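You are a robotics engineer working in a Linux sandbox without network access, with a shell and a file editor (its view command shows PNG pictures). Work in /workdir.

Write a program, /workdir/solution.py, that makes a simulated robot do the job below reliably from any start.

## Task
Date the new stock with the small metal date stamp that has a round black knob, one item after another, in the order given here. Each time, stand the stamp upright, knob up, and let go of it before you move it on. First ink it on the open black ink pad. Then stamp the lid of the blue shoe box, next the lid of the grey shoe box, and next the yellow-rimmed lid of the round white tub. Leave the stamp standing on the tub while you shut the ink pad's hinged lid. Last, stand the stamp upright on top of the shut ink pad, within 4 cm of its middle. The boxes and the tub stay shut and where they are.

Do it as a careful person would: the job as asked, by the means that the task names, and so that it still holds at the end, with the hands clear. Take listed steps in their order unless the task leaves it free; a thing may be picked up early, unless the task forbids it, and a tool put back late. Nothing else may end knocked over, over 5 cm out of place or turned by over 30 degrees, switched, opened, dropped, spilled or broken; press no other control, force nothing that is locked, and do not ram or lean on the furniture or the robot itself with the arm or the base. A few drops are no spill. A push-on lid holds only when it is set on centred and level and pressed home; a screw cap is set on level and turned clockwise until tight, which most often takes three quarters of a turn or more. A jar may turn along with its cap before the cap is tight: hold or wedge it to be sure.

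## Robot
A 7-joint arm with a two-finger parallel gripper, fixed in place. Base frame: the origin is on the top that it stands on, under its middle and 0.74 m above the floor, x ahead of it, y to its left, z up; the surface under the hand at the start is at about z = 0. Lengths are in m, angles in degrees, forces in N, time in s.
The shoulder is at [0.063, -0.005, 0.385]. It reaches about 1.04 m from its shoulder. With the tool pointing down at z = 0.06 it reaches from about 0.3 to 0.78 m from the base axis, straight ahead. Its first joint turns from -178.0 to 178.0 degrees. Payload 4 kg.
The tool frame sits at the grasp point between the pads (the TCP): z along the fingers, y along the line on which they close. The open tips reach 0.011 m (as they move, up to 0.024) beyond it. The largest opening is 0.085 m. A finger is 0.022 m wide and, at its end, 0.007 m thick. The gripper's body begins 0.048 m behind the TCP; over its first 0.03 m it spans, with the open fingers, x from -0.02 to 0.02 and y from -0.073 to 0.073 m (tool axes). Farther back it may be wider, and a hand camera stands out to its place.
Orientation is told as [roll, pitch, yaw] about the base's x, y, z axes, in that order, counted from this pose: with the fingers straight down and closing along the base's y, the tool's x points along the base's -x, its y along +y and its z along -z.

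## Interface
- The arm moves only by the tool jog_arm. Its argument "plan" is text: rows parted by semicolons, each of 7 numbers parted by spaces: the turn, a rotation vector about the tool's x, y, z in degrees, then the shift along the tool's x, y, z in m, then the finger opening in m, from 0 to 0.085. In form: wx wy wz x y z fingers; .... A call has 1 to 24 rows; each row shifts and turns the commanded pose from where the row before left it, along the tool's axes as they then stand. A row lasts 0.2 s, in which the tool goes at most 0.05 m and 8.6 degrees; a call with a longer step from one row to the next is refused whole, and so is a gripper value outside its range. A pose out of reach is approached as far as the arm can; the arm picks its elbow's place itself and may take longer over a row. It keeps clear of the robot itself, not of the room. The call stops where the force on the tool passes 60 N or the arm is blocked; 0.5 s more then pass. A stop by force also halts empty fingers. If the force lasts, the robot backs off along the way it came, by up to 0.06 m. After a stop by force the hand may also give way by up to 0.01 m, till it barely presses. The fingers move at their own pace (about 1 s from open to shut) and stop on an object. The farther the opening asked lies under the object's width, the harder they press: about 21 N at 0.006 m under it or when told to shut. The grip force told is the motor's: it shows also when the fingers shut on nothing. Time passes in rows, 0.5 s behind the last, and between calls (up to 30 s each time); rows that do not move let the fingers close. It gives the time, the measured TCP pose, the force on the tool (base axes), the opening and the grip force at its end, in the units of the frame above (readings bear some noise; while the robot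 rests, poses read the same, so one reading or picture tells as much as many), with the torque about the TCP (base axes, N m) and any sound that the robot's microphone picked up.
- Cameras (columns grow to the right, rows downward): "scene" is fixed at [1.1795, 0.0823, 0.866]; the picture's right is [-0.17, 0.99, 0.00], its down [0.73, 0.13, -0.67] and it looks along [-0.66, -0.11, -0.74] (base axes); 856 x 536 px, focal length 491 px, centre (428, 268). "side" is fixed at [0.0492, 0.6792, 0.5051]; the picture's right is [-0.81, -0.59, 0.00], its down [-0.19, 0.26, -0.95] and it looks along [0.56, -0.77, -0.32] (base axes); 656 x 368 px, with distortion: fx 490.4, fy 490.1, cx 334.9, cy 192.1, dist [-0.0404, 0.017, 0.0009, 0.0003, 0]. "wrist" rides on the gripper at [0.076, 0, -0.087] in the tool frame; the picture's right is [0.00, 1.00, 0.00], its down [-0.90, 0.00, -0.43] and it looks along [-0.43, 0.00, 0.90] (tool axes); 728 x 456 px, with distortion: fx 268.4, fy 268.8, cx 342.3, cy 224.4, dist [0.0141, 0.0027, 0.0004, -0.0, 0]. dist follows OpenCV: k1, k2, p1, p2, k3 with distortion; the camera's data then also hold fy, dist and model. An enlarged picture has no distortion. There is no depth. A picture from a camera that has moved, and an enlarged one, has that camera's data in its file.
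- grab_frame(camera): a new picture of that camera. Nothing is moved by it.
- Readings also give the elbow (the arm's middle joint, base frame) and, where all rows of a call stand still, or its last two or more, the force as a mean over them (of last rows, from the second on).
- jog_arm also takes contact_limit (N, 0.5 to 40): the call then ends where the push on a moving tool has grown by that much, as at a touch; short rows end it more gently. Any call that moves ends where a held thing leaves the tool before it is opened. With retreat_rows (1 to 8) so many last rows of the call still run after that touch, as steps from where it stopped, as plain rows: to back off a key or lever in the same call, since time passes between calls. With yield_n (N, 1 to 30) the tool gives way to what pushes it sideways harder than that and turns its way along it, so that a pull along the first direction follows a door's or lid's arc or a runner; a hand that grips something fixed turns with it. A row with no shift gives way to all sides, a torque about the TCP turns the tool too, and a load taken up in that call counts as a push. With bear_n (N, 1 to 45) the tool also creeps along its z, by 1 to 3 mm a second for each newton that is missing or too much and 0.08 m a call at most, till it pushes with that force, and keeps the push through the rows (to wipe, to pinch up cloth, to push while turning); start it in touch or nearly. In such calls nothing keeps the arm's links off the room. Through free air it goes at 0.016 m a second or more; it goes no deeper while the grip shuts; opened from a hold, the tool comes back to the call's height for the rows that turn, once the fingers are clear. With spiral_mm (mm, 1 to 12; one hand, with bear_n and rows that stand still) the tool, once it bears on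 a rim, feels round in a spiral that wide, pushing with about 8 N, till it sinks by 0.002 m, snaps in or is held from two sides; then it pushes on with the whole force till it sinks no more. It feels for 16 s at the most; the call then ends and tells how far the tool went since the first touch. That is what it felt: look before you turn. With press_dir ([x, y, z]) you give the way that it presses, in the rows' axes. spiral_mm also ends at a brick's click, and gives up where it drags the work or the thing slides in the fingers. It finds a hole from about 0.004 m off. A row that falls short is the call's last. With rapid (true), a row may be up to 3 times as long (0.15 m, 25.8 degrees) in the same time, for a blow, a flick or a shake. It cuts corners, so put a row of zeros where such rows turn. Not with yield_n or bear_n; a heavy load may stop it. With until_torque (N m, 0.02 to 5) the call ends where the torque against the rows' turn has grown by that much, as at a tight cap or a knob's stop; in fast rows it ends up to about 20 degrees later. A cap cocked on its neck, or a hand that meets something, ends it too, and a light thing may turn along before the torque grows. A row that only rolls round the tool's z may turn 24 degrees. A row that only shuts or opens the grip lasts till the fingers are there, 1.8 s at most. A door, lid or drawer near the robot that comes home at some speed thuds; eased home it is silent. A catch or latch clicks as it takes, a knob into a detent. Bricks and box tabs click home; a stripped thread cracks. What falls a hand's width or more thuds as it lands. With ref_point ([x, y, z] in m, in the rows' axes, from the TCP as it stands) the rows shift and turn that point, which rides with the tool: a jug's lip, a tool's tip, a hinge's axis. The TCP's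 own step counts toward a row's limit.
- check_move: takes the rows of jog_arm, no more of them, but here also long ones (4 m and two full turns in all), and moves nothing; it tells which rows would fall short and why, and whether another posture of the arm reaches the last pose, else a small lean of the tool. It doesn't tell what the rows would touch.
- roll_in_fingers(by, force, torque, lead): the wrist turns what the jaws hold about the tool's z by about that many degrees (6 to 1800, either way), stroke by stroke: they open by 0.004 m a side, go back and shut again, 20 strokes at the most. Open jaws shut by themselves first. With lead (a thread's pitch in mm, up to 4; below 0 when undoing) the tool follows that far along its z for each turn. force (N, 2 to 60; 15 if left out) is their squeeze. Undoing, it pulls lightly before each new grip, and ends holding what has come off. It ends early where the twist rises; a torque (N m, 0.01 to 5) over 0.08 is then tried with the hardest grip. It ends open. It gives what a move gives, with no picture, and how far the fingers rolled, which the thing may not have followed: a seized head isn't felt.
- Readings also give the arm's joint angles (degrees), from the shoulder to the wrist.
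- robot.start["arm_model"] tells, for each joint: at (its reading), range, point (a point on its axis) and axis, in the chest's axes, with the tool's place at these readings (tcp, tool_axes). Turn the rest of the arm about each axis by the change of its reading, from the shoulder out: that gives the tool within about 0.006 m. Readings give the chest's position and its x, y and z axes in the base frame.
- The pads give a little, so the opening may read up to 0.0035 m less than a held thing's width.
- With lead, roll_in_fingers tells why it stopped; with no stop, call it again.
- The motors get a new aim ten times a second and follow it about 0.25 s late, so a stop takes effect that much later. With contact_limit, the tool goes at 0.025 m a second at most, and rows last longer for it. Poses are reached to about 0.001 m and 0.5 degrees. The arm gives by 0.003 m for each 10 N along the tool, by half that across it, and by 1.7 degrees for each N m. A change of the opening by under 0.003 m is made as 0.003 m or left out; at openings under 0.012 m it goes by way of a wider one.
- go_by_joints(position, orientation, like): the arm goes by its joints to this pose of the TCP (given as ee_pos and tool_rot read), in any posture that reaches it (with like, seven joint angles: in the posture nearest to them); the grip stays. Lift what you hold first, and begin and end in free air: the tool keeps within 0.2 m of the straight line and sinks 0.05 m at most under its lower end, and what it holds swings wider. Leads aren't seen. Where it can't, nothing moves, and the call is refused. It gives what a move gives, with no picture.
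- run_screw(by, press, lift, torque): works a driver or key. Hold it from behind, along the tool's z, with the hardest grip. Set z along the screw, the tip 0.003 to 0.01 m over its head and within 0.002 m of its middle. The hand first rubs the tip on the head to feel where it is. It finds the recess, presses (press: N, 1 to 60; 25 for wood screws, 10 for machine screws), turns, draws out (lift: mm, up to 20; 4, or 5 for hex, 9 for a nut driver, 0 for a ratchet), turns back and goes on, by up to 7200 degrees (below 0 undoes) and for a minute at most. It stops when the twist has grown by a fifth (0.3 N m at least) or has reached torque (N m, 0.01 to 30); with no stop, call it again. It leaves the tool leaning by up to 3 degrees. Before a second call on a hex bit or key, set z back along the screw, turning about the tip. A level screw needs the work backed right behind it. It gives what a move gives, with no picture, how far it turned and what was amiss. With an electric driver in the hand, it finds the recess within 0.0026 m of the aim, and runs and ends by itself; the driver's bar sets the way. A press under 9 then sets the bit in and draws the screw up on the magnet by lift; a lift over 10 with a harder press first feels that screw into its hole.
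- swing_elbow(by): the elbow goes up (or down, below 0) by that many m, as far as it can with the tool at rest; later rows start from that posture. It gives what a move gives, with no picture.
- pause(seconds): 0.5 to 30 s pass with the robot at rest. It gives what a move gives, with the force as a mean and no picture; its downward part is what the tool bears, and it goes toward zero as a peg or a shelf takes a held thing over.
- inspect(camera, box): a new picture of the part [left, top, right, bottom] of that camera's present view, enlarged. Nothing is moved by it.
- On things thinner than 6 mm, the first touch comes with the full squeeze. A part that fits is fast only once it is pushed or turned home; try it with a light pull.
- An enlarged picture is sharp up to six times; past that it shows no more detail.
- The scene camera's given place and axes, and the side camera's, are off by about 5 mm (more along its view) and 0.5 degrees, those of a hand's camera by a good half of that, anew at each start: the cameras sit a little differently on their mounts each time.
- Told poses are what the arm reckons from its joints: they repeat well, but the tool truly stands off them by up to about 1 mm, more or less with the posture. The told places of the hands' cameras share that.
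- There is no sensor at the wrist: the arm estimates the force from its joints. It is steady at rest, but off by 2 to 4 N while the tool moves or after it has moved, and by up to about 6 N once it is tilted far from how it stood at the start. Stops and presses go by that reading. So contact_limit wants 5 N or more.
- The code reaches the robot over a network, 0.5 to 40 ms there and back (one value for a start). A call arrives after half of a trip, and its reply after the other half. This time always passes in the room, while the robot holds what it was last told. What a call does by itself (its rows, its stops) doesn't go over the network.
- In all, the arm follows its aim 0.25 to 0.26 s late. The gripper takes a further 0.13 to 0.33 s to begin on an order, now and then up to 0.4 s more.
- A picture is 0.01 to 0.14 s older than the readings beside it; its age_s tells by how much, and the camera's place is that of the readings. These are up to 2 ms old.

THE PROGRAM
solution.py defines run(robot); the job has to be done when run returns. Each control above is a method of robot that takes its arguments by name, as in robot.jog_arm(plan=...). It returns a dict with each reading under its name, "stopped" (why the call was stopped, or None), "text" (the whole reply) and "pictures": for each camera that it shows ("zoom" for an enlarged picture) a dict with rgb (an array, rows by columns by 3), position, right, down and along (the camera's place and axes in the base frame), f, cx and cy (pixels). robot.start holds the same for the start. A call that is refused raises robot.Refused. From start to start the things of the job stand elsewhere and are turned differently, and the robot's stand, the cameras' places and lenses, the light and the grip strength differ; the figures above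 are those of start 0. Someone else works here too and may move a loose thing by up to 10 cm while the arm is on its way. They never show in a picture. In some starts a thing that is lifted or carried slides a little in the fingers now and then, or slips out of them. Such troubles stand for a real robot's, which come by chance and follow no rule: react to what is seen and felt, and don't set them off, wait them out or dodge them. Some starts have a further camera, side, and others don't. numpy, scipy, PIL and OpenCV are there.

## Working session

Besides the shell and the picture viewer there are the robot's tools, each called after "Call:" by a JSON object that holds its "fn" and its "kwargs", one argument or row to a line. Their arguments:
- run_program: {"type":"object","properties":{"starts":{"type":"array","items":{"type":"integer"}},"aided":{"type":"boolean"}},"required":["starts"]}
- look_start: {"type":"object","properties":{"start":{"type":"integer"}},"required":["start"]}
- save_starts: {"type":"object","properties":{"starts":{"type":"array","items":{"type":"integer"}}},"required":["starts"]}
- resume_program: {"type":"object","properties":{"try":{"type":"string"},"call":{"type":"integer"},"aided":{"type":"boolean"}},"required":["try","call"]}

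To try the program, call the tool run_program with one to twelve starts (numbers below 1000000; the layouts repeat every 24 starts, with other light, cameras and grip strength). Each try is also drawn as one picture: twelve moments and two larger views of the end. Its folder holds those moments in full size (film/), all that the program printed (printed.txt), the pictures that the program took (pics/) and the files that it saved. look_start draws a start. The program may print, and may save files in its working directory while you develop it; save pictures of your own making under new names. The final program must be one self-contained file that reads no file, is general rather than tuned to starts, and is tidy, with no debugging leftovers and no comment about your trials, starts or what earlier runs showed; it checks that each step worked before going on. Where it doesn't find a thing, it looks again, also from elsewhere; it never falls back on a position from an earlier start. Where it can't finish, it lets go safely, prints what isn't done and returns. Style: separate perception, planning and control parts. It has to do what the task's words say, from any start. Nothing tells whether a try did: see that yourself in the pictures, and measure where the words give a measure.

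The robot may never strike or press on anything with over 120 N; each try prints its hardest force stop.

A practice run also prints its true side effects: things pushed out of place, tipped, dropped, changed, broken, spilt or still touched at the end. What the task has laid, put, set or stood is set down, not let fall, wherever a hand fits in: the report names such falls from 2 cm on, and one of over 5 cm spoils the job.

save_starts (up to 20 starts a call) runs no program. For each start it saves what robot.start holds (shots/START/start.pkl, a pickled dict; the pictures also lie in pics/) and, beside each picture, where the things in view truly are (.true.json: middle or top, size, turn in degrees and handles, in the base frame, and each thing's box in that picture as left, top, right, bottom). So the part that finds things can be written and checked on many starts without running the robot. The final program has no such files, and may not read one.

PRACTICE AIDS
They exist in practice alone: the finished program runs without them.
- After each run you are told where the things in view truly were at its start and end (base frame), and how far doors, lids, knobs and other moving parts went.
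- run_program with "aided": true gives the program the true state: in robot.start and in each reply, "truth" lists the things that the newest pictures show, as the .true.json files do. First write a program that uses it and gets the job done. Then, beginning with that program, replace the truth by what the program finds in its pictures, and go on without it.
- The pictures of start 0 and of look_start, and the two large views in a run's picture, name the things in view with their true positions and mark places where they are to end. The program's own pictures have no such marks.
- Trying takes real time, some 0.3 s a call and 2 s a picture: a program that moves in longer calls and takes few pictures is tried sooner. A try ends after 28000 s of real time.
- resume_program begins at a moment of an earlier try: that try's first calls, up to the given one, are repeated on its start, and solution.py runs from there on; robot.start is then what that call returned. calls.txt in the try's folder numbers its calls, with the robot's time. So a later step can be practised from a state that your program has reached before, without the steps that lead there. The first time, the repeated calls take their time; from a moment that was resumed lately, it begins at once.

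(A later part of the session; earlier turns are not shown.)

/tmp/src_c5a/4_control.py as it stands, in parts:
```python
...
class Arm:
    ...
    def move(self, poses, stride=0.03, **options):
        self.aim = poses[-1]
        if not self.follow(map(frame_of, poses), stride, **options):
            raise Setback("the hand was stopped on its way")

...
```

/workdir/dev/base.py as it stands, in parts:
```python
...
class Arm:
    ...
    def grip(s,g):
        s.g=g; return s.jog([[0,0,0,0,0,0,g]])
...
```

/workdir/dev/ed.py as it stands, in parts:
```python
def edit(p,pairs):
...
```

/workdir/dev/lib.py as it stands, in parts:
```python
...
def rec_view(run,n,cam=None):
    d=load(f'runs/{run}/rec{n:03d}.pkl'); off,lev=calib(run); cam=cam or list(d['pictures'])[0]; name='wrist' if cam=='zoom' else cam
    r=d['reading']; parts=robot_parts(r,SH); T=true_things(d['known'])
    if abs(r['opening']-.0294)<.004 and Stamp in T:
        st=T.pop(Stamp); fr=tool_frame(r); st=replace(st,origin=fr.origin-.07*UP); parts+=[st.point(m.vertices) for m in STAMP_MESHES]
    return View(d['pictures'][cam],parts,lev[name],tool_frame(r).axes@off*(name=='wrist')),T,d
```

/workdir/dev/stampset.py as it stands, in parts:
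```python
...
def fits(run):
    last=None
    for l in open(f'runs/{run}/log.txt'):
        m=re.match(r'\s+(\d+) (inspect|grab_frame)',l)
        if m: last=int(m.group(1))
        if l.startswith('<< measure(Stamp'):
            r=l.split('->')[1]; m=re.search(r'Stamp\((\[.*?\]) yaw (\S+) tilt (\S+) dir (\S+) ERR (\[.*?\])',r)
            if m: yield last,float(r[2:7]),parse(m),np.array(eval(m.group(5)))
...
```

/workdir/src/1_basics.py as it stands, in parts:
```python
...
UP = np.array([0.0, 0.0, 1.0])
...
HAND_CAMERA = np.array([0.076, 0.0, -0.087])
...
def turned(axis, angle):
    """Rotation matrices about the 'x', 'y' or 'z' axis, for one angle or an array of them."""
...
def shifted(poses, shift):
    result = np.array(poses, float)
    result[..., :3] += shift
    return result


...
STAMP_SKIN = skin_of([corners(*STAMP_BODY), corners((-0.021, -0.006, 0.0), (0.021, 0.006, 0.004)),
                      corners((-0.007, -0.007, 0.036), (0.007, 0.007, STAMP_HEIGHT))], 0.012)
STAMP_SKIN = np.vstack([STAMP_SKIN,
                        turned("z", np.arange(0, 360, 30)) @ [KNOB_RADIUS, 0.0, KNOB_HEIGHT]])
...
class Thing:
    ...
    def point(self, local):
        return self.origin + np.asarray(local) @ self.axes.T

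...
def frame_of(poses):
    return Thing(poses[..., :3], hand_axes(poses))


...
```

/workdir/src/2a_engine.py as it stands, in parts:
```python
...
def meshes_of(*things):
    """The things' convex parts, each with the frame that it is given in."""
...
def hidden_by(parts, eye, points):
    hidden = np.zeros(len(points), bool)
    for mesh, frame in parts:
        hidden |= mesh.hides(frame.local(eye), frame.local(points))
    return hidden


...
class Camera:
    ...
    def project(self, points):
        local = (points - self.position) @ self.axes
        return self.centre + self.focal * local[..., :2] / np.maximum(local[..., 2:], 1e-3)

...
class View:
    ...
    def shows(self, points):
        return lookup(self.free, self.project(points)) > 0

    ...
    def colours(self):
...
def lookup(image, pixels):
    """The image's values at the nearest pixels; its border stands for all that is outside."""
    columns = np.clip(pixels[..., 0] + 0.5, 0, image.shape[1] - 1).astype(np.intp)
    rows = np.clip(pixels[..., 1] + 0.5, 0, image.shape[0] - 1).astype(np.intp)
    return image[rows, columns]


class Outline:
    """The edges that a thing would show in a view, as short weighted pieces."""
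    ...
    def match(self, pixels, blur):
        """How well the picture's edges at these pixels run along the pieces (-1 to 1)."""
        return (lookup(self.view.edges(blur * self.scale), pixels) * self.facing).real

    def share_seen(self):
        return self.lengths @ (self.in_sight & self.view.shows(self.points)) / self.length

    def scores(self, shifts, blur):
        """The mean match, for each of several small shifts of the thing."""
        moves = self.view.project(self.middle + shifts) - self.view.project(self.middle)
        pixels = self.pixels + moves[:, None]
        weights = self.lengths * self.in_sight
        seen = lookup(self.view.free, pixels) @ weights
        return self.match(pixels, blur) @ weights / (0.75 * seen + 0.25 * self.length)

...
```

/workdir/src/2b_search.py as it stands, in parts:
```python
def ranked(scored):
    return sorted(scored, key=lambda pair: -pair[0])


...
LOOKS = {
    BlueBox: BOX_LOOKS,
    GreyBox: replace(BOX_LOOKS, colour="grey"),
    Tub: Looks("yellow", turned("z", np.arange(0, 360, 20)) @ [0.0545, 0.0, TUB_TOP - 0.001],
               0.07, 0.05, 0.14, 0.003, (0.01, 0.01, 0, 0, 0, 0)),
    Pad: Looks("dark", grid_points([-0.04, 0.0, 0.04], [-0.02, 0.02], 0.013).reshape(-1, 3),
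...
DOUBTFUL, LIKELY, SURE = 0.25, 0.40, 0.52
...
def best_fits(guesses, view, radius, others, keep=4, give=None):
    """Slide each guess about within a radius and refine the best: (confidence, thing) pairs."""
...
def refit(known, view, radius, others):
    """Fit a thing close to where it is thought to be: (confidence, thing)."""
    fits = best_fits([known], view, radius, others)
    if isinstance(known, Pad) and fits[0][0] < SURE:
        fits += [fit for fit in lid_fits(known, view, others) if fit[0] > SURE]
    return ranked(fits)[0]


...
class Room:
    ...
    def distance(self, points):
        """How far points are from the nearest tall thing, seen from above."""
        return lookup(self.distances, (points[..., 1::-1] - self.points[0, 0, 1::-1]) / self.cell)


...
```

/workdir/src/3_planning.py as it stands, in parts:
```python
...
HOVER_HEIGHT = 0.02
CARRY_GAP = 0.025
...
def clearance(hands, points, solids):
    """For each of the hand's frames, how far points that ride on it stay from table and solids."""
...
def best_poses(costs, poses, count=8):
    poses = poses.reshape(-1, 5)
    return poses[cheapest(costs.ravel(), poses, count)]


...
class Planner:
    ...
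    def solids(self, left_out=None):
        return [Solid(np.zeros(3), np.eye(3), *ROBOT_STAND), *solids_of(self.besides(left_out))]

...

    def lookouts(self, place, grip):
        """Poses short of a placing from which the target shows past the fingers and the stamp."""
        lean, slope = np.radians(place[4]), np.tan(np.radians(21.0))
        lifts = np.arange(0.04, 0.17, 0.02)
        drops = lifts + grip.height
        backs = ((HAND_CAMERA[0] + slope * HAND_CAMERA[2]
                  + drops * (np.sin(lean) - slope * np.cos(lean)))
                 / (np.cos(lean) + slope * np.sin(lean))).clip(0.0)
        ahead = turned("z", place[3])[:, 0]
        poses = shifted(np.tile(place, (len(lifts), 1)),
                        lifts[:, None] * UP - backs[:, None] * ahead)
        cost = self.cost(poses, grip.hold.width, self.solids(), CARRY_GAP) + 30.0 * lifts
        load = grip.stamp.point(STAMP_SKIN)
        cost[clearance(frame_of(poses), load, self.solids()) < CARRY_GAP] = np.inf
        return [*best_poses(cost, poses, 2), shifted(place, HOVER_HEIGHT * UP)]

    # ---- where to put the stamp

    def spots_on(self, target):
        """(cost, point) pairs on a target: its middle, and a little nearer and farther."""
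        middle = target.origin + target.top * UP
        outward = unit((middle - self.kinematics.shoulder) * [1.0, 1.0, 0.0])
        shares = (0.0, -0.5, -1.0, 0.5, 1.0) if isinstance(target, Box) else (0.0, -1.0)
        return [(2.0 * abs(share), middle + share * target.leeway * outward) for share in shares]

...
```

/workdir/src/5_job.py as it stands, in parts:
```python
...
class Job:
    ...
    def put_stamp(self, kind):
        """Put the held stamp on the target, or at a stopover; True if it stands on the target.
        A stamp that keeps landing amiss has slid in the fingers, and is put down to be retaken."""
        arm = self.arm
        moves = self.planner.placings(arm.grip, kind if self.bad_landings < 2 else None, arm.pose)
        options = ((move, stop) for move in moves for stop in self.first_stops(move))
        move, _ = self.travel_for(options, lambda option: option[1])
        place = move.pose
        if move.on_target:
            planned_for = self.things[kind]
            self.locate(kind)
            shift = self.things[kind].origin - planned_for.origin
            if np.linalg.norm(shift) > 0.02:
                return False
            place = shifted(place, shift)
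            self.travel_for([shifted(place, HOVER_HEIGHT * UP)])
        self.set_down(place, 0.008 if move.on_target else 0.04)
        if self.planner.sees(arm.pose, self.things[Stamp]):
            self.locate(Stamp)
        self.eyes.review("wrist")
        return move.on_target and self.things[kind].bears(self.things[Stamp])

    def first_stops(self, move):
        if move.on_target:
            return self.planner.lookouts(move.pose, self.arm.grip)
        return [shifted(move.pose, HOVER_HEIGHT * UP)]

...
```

```bash
cd /workdir; cat dev/tap.py dev/lib.py dev/lg.sh; ls dev
```

```text
import pickle, time
class Tap:
    """dev wrapper: logs calls and truth"""
    def __init__(s,robot):
        s.robot=robot; s.start=robot.start; s.Refused=robot.Refused; s.n=0; s.known={}; s.last=robot.start; s.f=open('log.txt','w'); s.t0=time.process_time(); s.pics=0
        s.note(robot.start,'start')
    def log(s,*a): print(*a,file=s.f,flush=True)
    def note(s,r,name):
        if 'ee_pos' in r: s.last=r
        for t in r.get('truth',[]):
            key=t['name']
            if key=='box lid':
                old=[k for k in s.known if k.startswith('box') and np.linalg.norm(np.subtract(s.known[k]['centre'],t['centre']))<0.2]
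                key=old[0] if old else 'box%d'%sum(k.startswith('box') for k in s.known)
            elif key not in('date stamp','ink pad','ink pad lid','lid'): continue
            if key in s.known and key!='date stamp' and key!='ink pad lid' and np.linalg.norm(np.subtract(s.known[key]['centre'],t['centre']))>0.003:
                for out in(print,s.log): out('MOVED',s.last['clock'],key,s.known[key]['centre'],t['centre'],s.known[key].get('yaw'),t.get('yaw'))
            s.known[key]=t
        if r.get('pictures'):
            s.pics+=1
            pics={k:dict(v,rgb=cv2.imencode('.jpg',v['rgb'],[1,97])[1]) for k,v in r['pictures'].items()}
            pickle.dump(dict(tag=name,pictures=pics,known=dict(s.known),reading={k:v for k,v in s.last.items() if k not in('pictures','truth')}),open('rec%03d.pkl'%s.n,'wb'))
    def __getattr__(s,name):
        f=getattr(s.robot,name)
        def call(**k):
            try: r=f(**k)
            except s.Refused as e: s.log('   REFUSED',name,str(e)[:300]); raise
            s.n+=1; s.note(r,name)
            if name=='check_move':
                if 'short' in r['text']: s.log('  ',s.n,'chk',r['text'][:170])
            elif 'ee_pos' in r:
                extra=[l for l in r['text'].split('\n') if l.split(':')[0] not in('clock','ee_pos','tool_rot','contact_force','ft_torque','opening','gripper_force','joint angles','elbow','chest position','chest axes','mean force',"joints allow a turn about the tool's z of")]
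                s.log('  ',s.n,name[:3],r['clock'],r['ee_pos'],r['tool_rot'],r['opening'],np.round(r['joint angles']).astype(int).tolist(),np.round(r['contact_force']).astype(int).tolist(),r['stopped'] or '',str(extra)[:260] if extra else '')
                if any(w in r['text'] for w in('leant','blocked','left the')): print('NOTE',s.n,r['clock'],str(extra)[:200])
            else: s.log('  ',s.n,name,k)
            return r
        return call
def brief(x,tap=None):
    if isinstance(x,Thing):
        out='%s(%s yaw %.0f'%(type(x).__name__,np.round(x.origin,3).tolist(),direction_of(x.axes[:,0]))
        if isinstance(x,Stamp): out+=' tilt %.0f dir %.0f'%(x.tilt,direction_of(x.axes[:,2]))
        if isinstance(x,Pad): out+=' lid %.0f'%x.lid_angle
        keys={Stamp:['date stamp'],Pad:['ink pad'],Tub:['lid']}.get(type(x),['box0','box1'])
        ts=[tap.known[k] for k in keys if k in tap.known] if tap else []
        if ts:
            c=x.point([0,0,.0405]) if isinstance(x,Stamp) else x.origin
            t=min(ts,key=lambda t:np.linalg.norm(c[:2]-t['centre'][:2]))
            out+=' ERR %s tyaw %s'%(np.round((c-t['centre'])*1000)[:3 if isinstance(x,Stamp) else 2].astype(int).tolist(),t.get('yaw'))
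            if isinstance(x,Stamp): out+=' ttilt %s'%t.get('tilt')
            if isinstance(x,Pad) and 'ink pad lid' in tap.known: out+=' tlid %s'%tap.known['ink pad lid']['now']
        return out+')'
    if isinstance(x,np.ndarray): return str(np.round(x,3).tolist()) if x.size<8 else 'array%s'%(x.shape,)
    if isinstance(x,(list,tuple)): return '['+', '.join(brief(y,tap) for y in x[:5])+']'
    if isinstance(x,float): return '%.3f'%x
    if isinstance(x,type): return x.__name__
    if isinstance(x,Move): return 'Move(%s %s %s)'%(brief(x.pose),x.hold or brief(x.push),x.on_target)
    if isinstance(x,(bool,int,str,type(None),np.bool_)): return str(x)
    return '..'
_run=run
def run(robot):
    tap=Tap(robot); count={}
    def trace(cls,name,loud=False,after=None):
        f=getattr(cls,name)
        def g(self,*a,**k):
            count[name]=count.get(name,0)+1; head='%s(%s)'%(name,', '.join(brief(x) for x in a if not callable(x) or isinstance(x,type)))
            if loud: tap.log('>>',head)
            t=time.process_time()
            try: r=f(self,*a,**k)
            except (Setback,Unfinished) as e:
                tap.log('<<',name,'RAISED',repr(e))
                if not getattr(e,'told',0): print('SETBACK',tap.n,tap.last['clock'],name,e); e.told=1
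                raise
            tap.log('<<',head if not loud else name,'->',brief(r,tap),after(self) if after else '','%.1fs'%(time.process_time()-t)); return r
        setattr(cls,name,g)
    allthings=lambda s:'\n      '+'\n      '.join(brief(t,tap) for t in s.things.values())
    for n in('take_stamp','put_stamp','push','find','examine','recover','shut_pad','inspect_pad','go_home','set_down','withdraw'): trace(Job,n,True)
    for n in('still_there','travel_for'): trace(Job,n)
    for n in('measure','candidates','sight'): trace(Eyes,n)
    trace(Eyes,'discover',after=allthings); trace(Eyes,'review',after=allthings); trace(Eyes,'measure_lid',after=lambda s:brief(s.things[Pad],tap))
    if 'extra_traces' in globals(): extra_traces(trace,tap)
    _run(tap)
    print('calls',tap.n,'pics',tap.pics,'clock',tap.last['clock'],'cpu %.0f'%(time.process_time()-tap.t0),{k:count.get(k,0) for k in('take_stamp','put_stamp','push','find','shut_pad','go_home')})
exec(open('dev/common.py').read())
for f in('src/1_basics.py','src/2a_engine.py','src/2b_search.py','src/3_planning.py','src/4_control.py','src/5_job.py','dev/vis.py'): exec(open(f).read())
import re
np.set_printoptions(precision=3,suppress=True,linewidth=200)
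def calls_before(run,prefix):
    out=[]; last=None
    for l in open(f'runs/{run}/log.txt'):
        m=re.match(r'\s+(\d+) (inspect|grab_frame)',l)
        if m: last=int(m.group(1))
        if l.startswith(prefix): out.append(last)
    return out
_cal={}
def calib(run):
    if run not in _cal:
        offs=[(.25,np.zeros(3))]; lev=None
        for f in sorted(glob.glob(f'runs/{run}/rec*.pkl'))[:6]:
            d=load(f)
            if lev is None: lev={k:table_level(p['rgb']) for k,p in d['pictures'].items()}
            if 'wrist' in d['pictures'] and d['reading']['opening']>.08: offs.append(camera_offset(View(d['pictures']['wrist'],(),lev['wrist']),tool_frame(d['reading'])))
        _cal[run]=ranked(offs)[0][1],lev
    return _cal[run]
def rec_view(run,n,cam=None):
    d=load(f'runs/{run}/rec{n:03d}.pkl'); off,lev=calib(run); cam=cam or list(d['pictures'])[0]; name='wrist' if cam=='zoom' else cam
    r=d['reading']; parts=robot_parts(r,SH); T=true_things(d['known'])
    if abs(r['opening']-.0294)<.004 and Stamp in T:
        st=T.pop(Stamp); fr=tool_frame(r); st=replace(st,origin=fr.origin-.07*UP); parts+=[st.point(m.vertices) for m in STAMP_MESHES]
    return View(d['pictures'][cam],parts,lev[name],tool_frame(r).axes@off*(name=='wrist')),T,d
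# usage: lg.sh run start-pattern nlines
grep -v -E '^      (Blue|Grey|Tub|Stamp|Pad)|<< review|grab_frame|<< sight|<< still_there.*True|<< discover' runs/$1/log.txt | awk -v p="$2" 'index($0,p){f=1} f' | sed -e 's/stopped in row [0-9]*: the force on the tool changed.*/TOUCH/' -e 's/, /,/g' | cut -c1-${W:-230} | head -${3:-60}
aided_job.py
base.py
build.sh
camfit.py
common.py
d1.py
d2.py
d3.py
d4.py
drop.py
ed.py
findset.py
fingerfit.py
flat.py
g2.py
grid.py
kd.py
lg.sh
lib.py
lying.py
lying_case.py
nullfit.py
offline_plan.py
padrecs.py
padtest.py
probe_flip.py
recs.py
s.png
seed.py
sheet.py
sheet0.png
sheet1.png
sheet10.png
sheet2.png
sheet3.png
stampset.py
t1.py
t2.py
t3.py
t4.py
t5.py
t6.py
tap.py
test_drag.py
v1.py
vis.py
```

```bash
cd /workdir; cat dev/vis.py dev/common.py; cat > dev/tubcase.py <<'EOF'
exec(open('dev/lib.py').read())
cases=[('010_start12',119),('012_start0',188),('012_start4',207),('013_start18',60),('013_start6',211),('015_start18',100)]
ims=[]
for run,n in cases:
    v,T,d=rec_view(run,n)
    tub=T[Tub]; others=meshes_of(*[t for k,t in T.items() if k is not Tub])
    s,t=refit(tub,v,0.02,others)
    looks=LOOKS[Tub]
    o=Outline(v,meshes_of(t),others)
    e=o.scores(np.zeros((1,3)),looks.grain/2)[0]
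    marks=t.point(looks.marks); seen=v.shows(marks)&~hidden_by(others,v.camera.position,marks)
    col=lookup(v.colours['yellow'],v.project(marks))&seen
    print(run,n,'score %.2f edges %.2f seen %.2f marks %d/%d'%(s,e,o.share_seen(),col.sum(),seen.sum()),np.round((t.origin-tub.origin)*1000),d['reading']['tool_rot'])
    im=v.rgb.copy(); im[v.free==0]=(im[v.free==0]*0.6+60).astype(np.uint8)
    m=o.match(o.pixels,looks.grain/2)
    for p,mm,ins in zip(o.pixels,m,o.in_sight):
        cv2.circle(im,tuple(p.round().astype(int)),2,(0,255,0) if mm>.4 else (255,0,255),-1)
    for p,c in zip(v.project(marks),col): cv2.circle(im,tuple(p.round().astype(int)),4,(0,255,255) if c else (0,0,0),1)
    ims.append(cv2.resize(im,(600,int(600*im.shape[0]/im.shape[1]))))
h=max(i.shape[0] for i in ims); ims=[np.pad(i,((0,h-i.shape[0]),(0,0),(0,0))) for i in ims]
cv2.imwrite('dev/s.png',np.vstack([np.hstack(ims[:3]),np.hstack(ims[3:])])[...,::-1])
EOF
OMP_NUM_THREADS=1 python3 dev/tubcase.py
```

```text
def draw(view,thing,im=None,col=(0,255,0),parts=None):
    im=view.rgb[:,:,::-1].copy() if im is None else im
    o=Outline(view,parts or meshes_of(thing))
    for p,n,l in zip(o.pixels,o.normals,o.lengths):
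        t=np.array([n[1],-n[0]])*l*o.scale*0.3
        cv2.line(im,tuple(((p-t)*16).astype(int)),tuple(((p+t)*16).astype(int)),col,1,cv2.LINE_AA,4)
    return im
def crop(view,im,P,half):
    u=view.project(P); h=int(view.camera.pixels_per_metre(P)*half)
    return cv2.getRectSubPix(im,(int(2*h),int(2*h)),tuple(map(float,u)))
def true_things(k):
    out={}
    def base(t): return np.array([*t['centre'][:2],0.]),turned('z',t['yaw'])
    t=k['date stamp']
    if t['tilt']<8: out[Stamp]=Stamp(np.array([*t['centre'][:2],t['foot_top_z'][0]]),turned('z',t['yaw']))
    out[Pad]=Pad(*base(k['ink pad']),k['ink pad lid']['now']); out[Tub]=Tub(*base(k['lid']))
    a,b=sorted((k['box0'],k['box1']),key=lambda t:np.linalg.norm(t['centre']-out[Tub].origin))
    out[BlueBox]=BlueBox(*base(a)); out[GreyBox]=GreyBox(*base(b))
    return out
SH=np.array([0.06,0,0.385])
def yawerr(a,b):
    e=direction_of(a.axes[:,0])-direction_of(b.axes[:,0])
    return float(wrapped(e) if isinstance(a,Pad) else 0 if isinstance(a,Tub) else wrapped(2*e)/2)
import sys,json,time,pickle,glob; sys.path.insert(0,'dev')
from recs import *; from sheet import sheet
def shot(n):
    s=pickle.load(open(f'shots/{n}/start.pkl','rb')); k={}
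    for cam in s['pictures']:
        for t in json.load(open(f'shots/{n}/pics/000_{cam}.true.json'))['things']:
            key=t['name']
            if key=='box lid':
                old=[q for q in k if q.startswith('box') and np.linalg.norm(np.subtract(k[q]['centre'],t['centre']))<0.2]
                key=old[0] if old else 'box%d'%sum(q.startswith('box') for q in k)
            k[key]=t
    return s,k
def named(T):
    a,b=T.pop('box0'),T.pop('box1')
    if np.linalg.norm(a.origin-T['tub'].origin)>np.linalg.norm(b.origin-T['tub'].origin): a,b=b,a
    T['blue box'],T['grey box']=a,b; return T
010_start12 119 score 0.31 edges 0.41 seen 0.64 marks 12/18 [-1. -1.  0.] [-0.8, 78.1, -142.0]
012_start0 188 score 0.34 edges 0.38 seen 0.55 marks 15/18 [-0. -1.  0.] [-0.9, 78.2, -128.0]
012_start4 207 score 0.25 edges 0.39 seen 1.00 marks 10/18 [-3.  1.  0.] [0.0, 30.2, 178.7]
013_start18 60 score 0.25 edges 0.42 seen 0.70 marks 9/18 [5. 2. 0.] [0.3, 75.0, -159.7]
013_start6 211 score 0.37 edges 0.44 seen 0.51 marks 13/17 [-1.  1.  0.] [-0.1, 78.2, 166.9]
015_start18 100 score 0.23 edges 0.39 seen 0.64 marks 9/18 [ 5. -1.  0.] [-0.9, 80.4, 179.6]
```

View /workdir/dev/s.png

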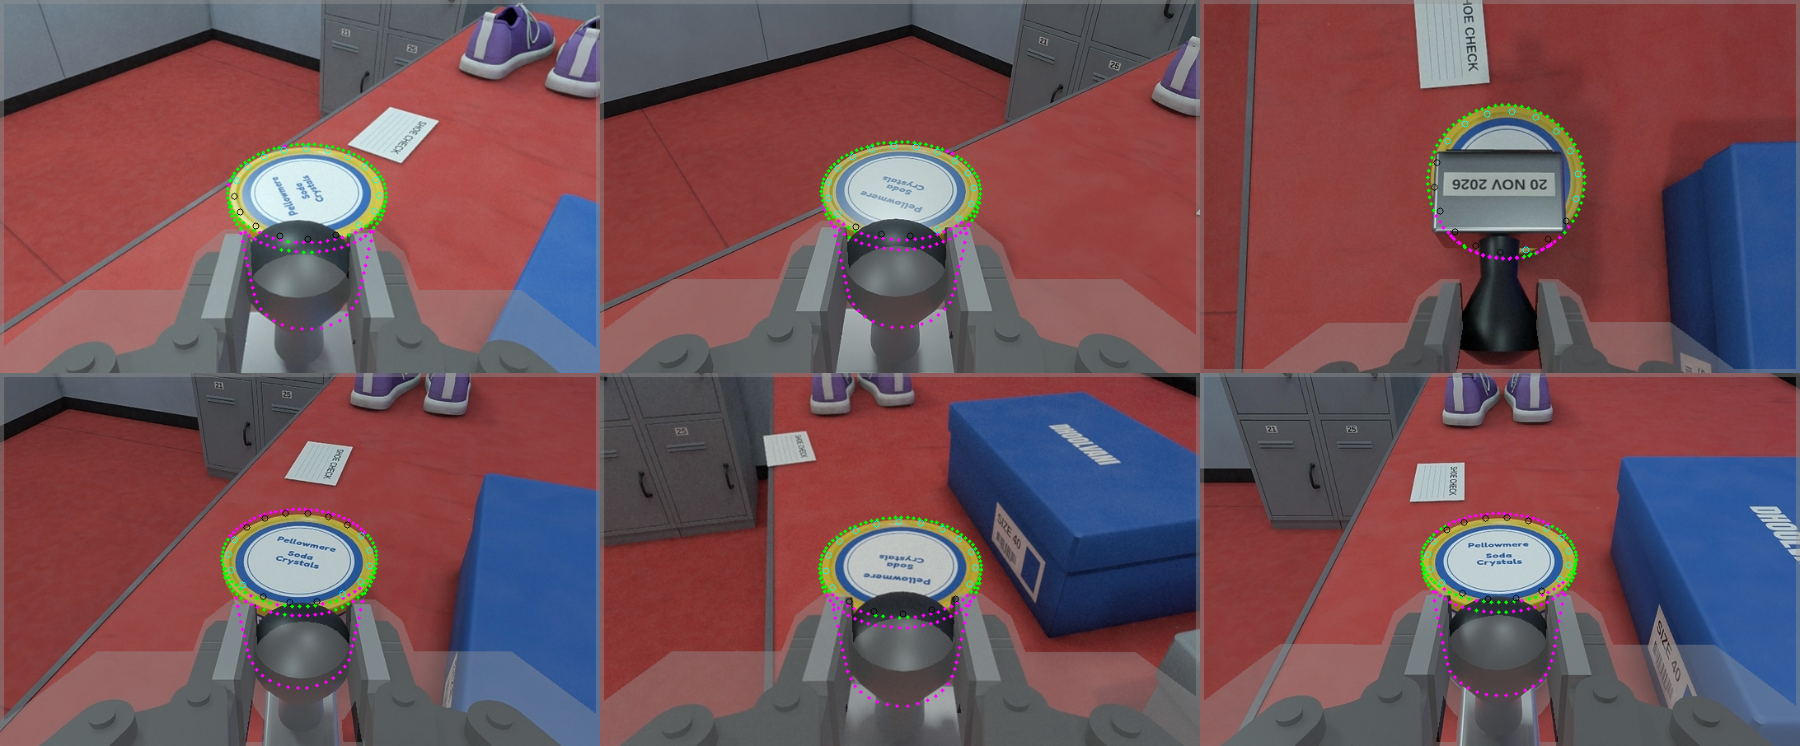

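```bash
cd /workdir; for r in 010_start12 012_start0 012_start4 013_start18 013_start6 015_start18; do echo == $r; grep -E '<< measure\(Tub' runs/$r/log.txt | sed -e 's/.*-> //' | cut -c1-110; done; sed -n 320,340p src/3_planning.py
```

```text
== 010_start12
[0.266, Tub([0.915, -0.021, 0.0] yaw 0 ERR [-3, -3] tyaw 59.0)]  0.1s
[0.268, Tub([0.915, -0.021, 0.0] yaw 0 ERR [-3, -3] tyaw 59.0)]  0.1s
[0.820, Tub([0.914, -0.018, 0.0] yaw 0 ERR [-4, 0] tyaw 59.0)]  0.1s
== 012_start0
[0.526, Tub([0.792, 0.168, 0.0] yaw 0 ERR [0, 1] tyaw 119.0)]  0.1s
== 012_start4
[0.126, Tub([0.962, -0.025, 0.0] yaw 0 ERR [4, 2] tyaw 14.0)]  0.1s
[0.603, Tub([0.956, -0.026, 0.0] yaw 0 ERR [-2, 1] tyaw 14.0)]  0.1s
== 013_start18
[0.167, Tub([0.827, 0.009, 0.0] yaw 0 ERR [11, 4] tyaw -87.0)]  0.1s
[0.236, Tub([0.824, 0.008, 0.0] yaw 0 ERR [8, 3] tyaw -87.0)]  0.1s
[0.496, Tub([0.815, 0.004, 0.0] yaw 0 ERR [-1, -1] tyaw -87.0)]  0.1s
[0.513, Tub([0.815, 0.004, 0.0] yaw 0 ERR [-1, -1] tyaw -87.0)]  0.1s
[0.389, Tub([0.817, 0.005, 0.0] yaw 0 ERR [1, 0] tyaw -87.0)]  0.1s
[0.495, Tub([0.819, 0.004, 0.0] yaw 0 ERR [3, -1] tyaw -87.0)]  0.1s
== 013_start6
[0.508, Tub([0.674, 0.187, 0.0] yaw 0 ERR [1, 0] tyaw 69.0)]  0.1s
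[0.509, Tub([0.673, 0.187, 0.0] yaw 0 ERR [0, 0] tyaw 69.0)]  0.1s
== 015_start18
[0.448, Tub([0.819, 0.004, 0.0] yaw 0 ERR [3, -1] tyaw -87.0)]  0.1s
[0.325, Tub([0.812, 0.003, 0.0] yaw 0 ERR [-4, -2] tyaw -87.0)]  0.1s
[0.283, Tub([0.812, 0.003, 0.0] yaw 0 ERR [-4, -2] tyaw -87.0)]  0.1s
[0.320, Tub([0.814, 0.004, 0.0] yaw 0 ERR [-2, -1] tyaw -87.0)]  0.1s
[0.330, Tub([0.815, 0.003, 0.0] yaw 0 ERR [-1, -2] tyaw -87.0)]  0.1s
[0.372, Tub([0.817, 0.004, 0.0] yaw 0 ERR [1, -1] tyaw -87.0)]  0.1s

    def standings(self, grip, spots):
        """The poses in which a grip stands the stamp on the spots, and their costs."""
        if grip.standing_lean is None or not spots:
            return np.array([np.inf]), np.zeros((1, 5))
        poses = np.vstack([self.around(point, [grip.standing_lean]) for _, point in spots])
        poses[..., :3] -= hand_axes(poses) @ grip.stamp.origin
        cost = self.station_cost(poses, grip.hold.opening) + [[extra] for extra, _ in spots]
        return cost.ravel(), poses.reshape(-1, 5)

    def righting_cost(self, knobs, directions):
        """What it would cost to take lying stamps by the knob so that they can be stood up."""
        bearing = self.kinematics.bearing(knobs)
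        poses = [np.column_stack([knobs + 0.013 * UP, bearing + wrapped(directions + flip - bearing),
                                  np.full(len(knobs), lean)])
                 for flip, lean in ((180.0, 45.0), (0.0, -35.0))]
        return self.station_cost(np.array(poses), TIGHT_KNOB_HOLD.opening).min(axis=0)

    def layings(self, grip, point):
        """The poses in which a grip lays the stamp down again, better to take, and their costs."""
        spots = self.free_spots(point) + [
```

```bash
cd /workdir; python3 - <<'EOF'
import re
s=open('dev/lib.py').read()
s=s.replace("st=replace(st,origin=fr.origin-.07*UP); parts","st=st if np.linalg.norm(st.knob-fr.origin)<.03 else replace(st,origin=fr.origin-.07*UP); parts")
open('dev/lib.py','w').write(s)
EOF
OMP_NUM_THREADS=1 python3 dev/tubcase.py
```

```text
010_start12 119 score 0.48 edges 0.55 seen 0.43 marks 12/15 [-1. -2.  0.] [-0.8, 78.1, -142.0]
012_start0 188 score 0.51 edges 0.51 seen 0.40 marks 14/15 [-1. -1.  0.] [-0.9, 78.2, -128.0]
012_start4 207 score 0.25 edges 0.39 seen 1.00 marks 10/18 [-3.  1.  0.] [0.0, 30.2, 178.7]
013_start18 60 score 0.59 edges 0.59 seen 0.53 marks 16/16 [1. 1. 0.] [0.3, 75.0, -159.7]
013_start6 211 score 0.51 edges 0.51 seen 0.36 marks 13/14 [-2.  1.  0.] [-0.1, 78.2, 166.9]
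015_start18 100 score 0.24 edges 0.40 seen 0.54 marks 8/16 [ 6. -1.  0.] [-0.9, 80.4, 179.6]
```

View /workdir/dev/s.png

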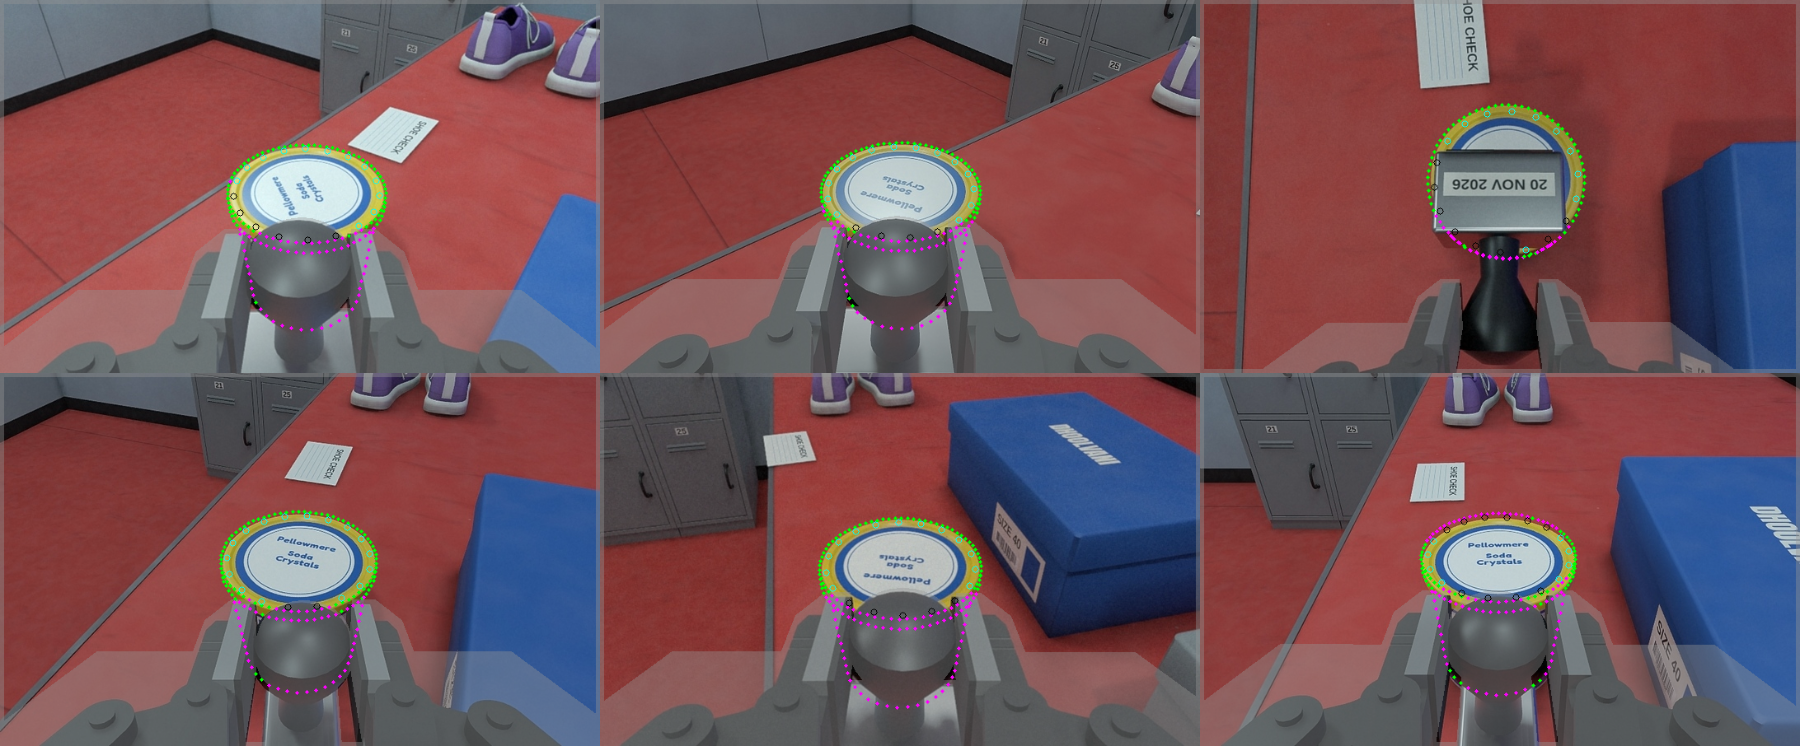

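```bash
cd /workdir; cp -r src /tmp/src_c6a; cat dev/ed.py; python3 - <<'EOF'
import sys; sys.path.insert(0,'dev')
from ed import edit
edit('src/3_planning.py',[(('    def lookouts(self, place, grip):','    # ---- where to put the stamp'),
'''    def lookouts(self, place, grip, target):
        """Poses short of a placing from which the target shows past the fingers and the stamp."""
        backs, lifts = np.array(list(itertools.product(np.arange(0.0, 0.25, 0.02),
                                                       np.arange(0.04, 0.17, 0.02)))).T
        poses = shifted(np.tile(place, (len(lifts), 1)),
                        np.outer(lifts, UP) - np.outer(backs, turned("z", place[3])[:, 0]))
        hands = frame_of(poses)
        marks = (target.point(LOOKS[type(target)].marks) - hands.origin[:, None]) @ hands.axes
        rays = marks - HAND_CAMERA
        seen = np.abs(np.degrees(np.arctan2(-rays[..., 0], rays[..., 2])) - 10.0) < 20.0
        for solid in grip.stamp.solids():
            seen &= solid.distance(np.linspace(HAND_CAMERA, marks, 30)).min(axis=0) > 0.005
        cost = (self.cost(poses, grip.hold.width, self.solids(), CARRY_GAP)
                + 30.0 * lifts + 8.0 * backs - 6.0 * seen.mean(axis=1))
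        cost[clearance(hands, grip.stamp.point(STAMP_SKIN), self.solids()) < CARRY_GAP] = np.inf
        return [*best_poses(cost, poses, 2), shifted(place, HOVER_HEIGHT * UP)]

''')])
edit('src/5_job.py',[('for stop in self.first_stops(move))','for stop in self.first_stops(move, kind))'),
('    def first_stops(self, move):','    def first_stops(self, move, kind):'),
('self.planner.lookouts(move.pose, self.arm.grip)','self.planner.lookouts(move.pose, self.arm.grip, self.things[kind])')])
edit('src/2b_search.py',[('''    fits = best_fits([known], view, radius, others)
    if isinstance(known, Pad) and fits[0][0] < SURE:''','''    fits = ranked(fit for reach in (radius, 0.001) for fit in best_fits([known], view, reach, others))
    if isinstance(known, Pad) and fits[0][0] < SURE:''')])
EOF
grep -n "where to put the stamp" src/3_planning.py; OMP_NUM_THREADS=1 python3 dev/tubcase.py; cat dev/offline_plan.py; cat dev/lying.py
```

```text
def edit(p,pairs):
    p='/workdir/src/'+p; s=open(p).read()
    for a,b in pairs:
        if isinstance(a,tuple):
            assert s.count(a[0])==1,(p,a[0],s.count(a[0]))
            i=s.index(a[0]); j=s.index(a[1],i) if a[1] else len(s); s=s[:i]+b+s[j:]
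        else:
            assert s.count(a)==1,(p,a,s.count(a)); s=s.replace(a,b)
    open(p,'w').write(s)
302:    # ---- where to put the stamp
010_start12 119 score 0.48 edges 0.55 seen 0.43 marks 12/15 [-1. -2.  0.] [-0.8, 78.1, -142.0]
012_start0 188 score 0.51 edges 0.51 seen 0.40 marks 14/15 [-1. -1.  0.] [-0.9, 78.2, -128.0]
012_start4 207 score 0.25 edges 0.39 seen 1.00 marks 10/18 [-3.  1.  0.] [0.0, 30.2, 178.7]
013_start18 60 score 0.59 edges 0.59 seen 0.53 marks 16/16 [1. 1. 0.] [0.3, 75.0, -159.7]
013_start6 211 score 0.51 edges 0.51 seen 0.36 marks 13/14 [-2.  1.  0.] [-0.1, 78.2, 166.9]
015_start18 100 score 0.24 edges 0.40 seen 0.54 marks 8/16 [ 6. -1.  0.] [-0.9, 80.4, 179.6]
exec(open('dev/common.py').read())
for f in('src/1_basics.py','src/2a_engine.py','src/2b_search.py','src/3_planning.py','src/4_control.py','src/5_job.py','dev/vis.py'): exec(open(f).read())
class Fake:
    def __init__(s,st): s.start=st
def setup(n):
    s,k=shot(n); j=Job(Fake(s)); T=true_things(k)
    err=[round(1000*np.linalg.norm(j.things[k].origin-T[k].origin)) if k in j.things else None for k in KINDS]
    j.things.update(T); j.planner.note_table(); return j,err
if __name__=='__main__':
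  for n in range(int(sys.argv[1]),int(sys.argv[2])):
    t0=time.time(); j,err=setup(n); pl=j.planner; K=j.kinematics; line=f'{n} {err} '
    hand=pl.viewpoints(j.things[Pad],.27,4)[0]; j4=0; post=K.postures(frame_of(hand))
    assert np.allclose(K.forward(post)[2].axes,hand_axes(hand)) and np.allclose(K.forward(flipped(post))[2].origin,hand[:3])
    def go(goal,op,grip):
        global hand,j4
        global post
        r=pl.route(frame_of(hand),post,goal,op,grip)
        if r: j4=max(j4,r.first[3],r.last[3]); post=r.last; fl=np.abs(r.last-r.first)[4]>120
        hand=goal; return ('F' if fl else '') if r else '!'
    for i,kind in enumerate((Pad,BlueBox,GreyBox,Tub,Pad)):
        if i==4:
            sw=pl.lid_sweeps(hand); line+=' lid(%d,%d)'%(K.swing(sw[0][0]),sw[0][0][4])+go(sw[0][0],READY_OPENING,None); j.things[Pad]=replace(j.things[Pad],lid_angle=0.)
        mv=next(pl.picks(kind,hand)); f=go(backed_off(mv.pose,.1),READY_OPENING,None); hand=mv.pose
        g=Grip.at(mv.pose,mv.hold,j.things.pop(Stamp)); pc=next(pl.placings(g,kind,hand)); lo=pl.lookouts(pc.pose,g); f+=go(lo[0],0.,g); f+=go(shifted(pc.pose,.02*UP),0.,g)
        j.things[Stamp]=g.stamp.placed_in(frame_of(pc.pose)); hand=backed_off(pc.pose,.1)
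        line+=' %s[L%d %d>%d o%d c%.0f+%.0f%s%s%s]'%(kind.__name__[0],mv.pose[4],K.swing(mv.pose),K.swing(pc.pose),1000*level_distance(j.things[Stamp].origin,j.things[kind].origin),pl.arm_cost(K.postures(frame_of(mv.pose[None])))[0],pl.arm_cost(K.postures(frame_of(pc.pose[None])))[0],'' if pc.on_target else ' STOPOVER','' if len(lo)>1 else ' NOLOOK',f)
    print(line,'J4',round(j4),'%.0fs'%(time.time()-t0),flush=True)
import sys
args=sys.argv[1:]; __name__='x'
exec(open('dev/offline_plan.py').read())
def sample(j,rng):
    T=j.things; order=[Pad,BlueBox,GreyBox,Tub,Pad]
    while True:
        i=rng.integers(4); a,b=T[order[i]].origin,T[order[i+1]].origin
        p=a+(b-a)*rng.uniform()+np.r_[rng.normal(0,.045,2),0]
        side=rng.uniform()<.15
        ax=turned('z',rng.uniform(0,360))@turned('x',90. if side else 88.)@turned('z',90. if side else 0.)
        others=[t for k,t in T.items() if k is not Stamp]
        lev=float(level_under(p,others))
        if 0<lev<.05: continue
        st=Stamp(p-ax@[0,0,.03],ax); sk=st.point(STAMP_SKIN); st=st.moved((lev-sk[:,2].min()+.0005)*UP)
        if gaps(st.point(STAMP_SKIN),solids_of(others)).min()<0: continue
        return st,order[i+1],lev
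def simulate(j,st,kind):
    pl,K=j.planner,j.kinematics; j.things[Stamp]=st
    hand=pl.home(K.bearing(st.origin)); post=K.postures(frame_of(hand)); out=''
    def go(goal,op,grip):
        nonlocal hand,post
        r=pl.route(frame_of(hand),post,goal,op,grip)
        if r: hand,post=goal,r.last
        return bool(r)
    for _ in range(7):
        mv=next((m for m in pl.picks(kind,hand) if go(backed_off(m.pose,.1),READY_OPENING,None)),None)
        if mv is None: return out+' NOPICK'
        if mv.push is not None:
            j.things[Stamp]=j.things[Stamp].moved(mv.push); out+=' push%d'%(100*np.linalg.norm(mv.push)); hand=backed_off(shifted(mv.pose,mv.push),.1); continue
        hand=mv.pose; post=min(K.postures(frame_of(hand)),flipped(K.postures(frame_of(hand))),key=lambda q:np.abs(q-post).sum())
        g=Grip.at(mv.pose,mv.hold,j.things.pop(Stamp))
        if not st.upright: hand=shifted(hand,pl.way_out(frame_of(hand),g))
        pc=next((m for m in pl.placings(g,kind,hand) if go(shifted(m.pose,.02*UP),0.,g)),None)
        if pc is None: return out+' NOPLACE'
        j.things[Stamp]=g.stamp.placed_in(frame_of(pc.pose)); hand=backed_off(pc.pose,.1)
        if pc.on_target: return out+' L%d ok'%mv.pose[4]
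        out+=' %s%d '%('L' if mv.hold.on_knob else 'B',mv.pose[4])+('stand' if j.things[Stamp].upright else 'lay')
    return out+' LOOP'
if args and args[0]!='-':
  for n in range(int(args[0]),int(args[1])):
    j,_=setup(n); rng=np.random.default_rng(n)
    for c in range(int(args[2])):
        st,kind,lev=sample(j,rng); t0=time.time()
        wall=np.min([s.distance(st.point(STAMP_SKIN)).min() for s in solids_of([t for k,t in j.things.items() if k is not Stamp and (lev==0)])] or [9])
        print(n,c,kind.__name__,np.round(st.knob,2).tolist(),'r%.2f'%level_distance(st.knob,SH),'dir%d'%wrapped(direction_of(st.axes[:,2])-j.kinematics.bearing(st.knob)),'wall%d'%(1000*wall),simulate(j,st,kind),'%.0fs'%(time.time()-t0),flush=True)Traceback (most recent call last):
  File "<stdin>", line 3, in <module>
  File "/workdir/dev/ed.py", line 2, in edit
    p='/workdir/src/'+p; s=open(p).read()
                           ~~~~^^^
FileNotFoundError: [Errno 2] No such file or directory: '/workdir/src/src/3_planning.py'
```

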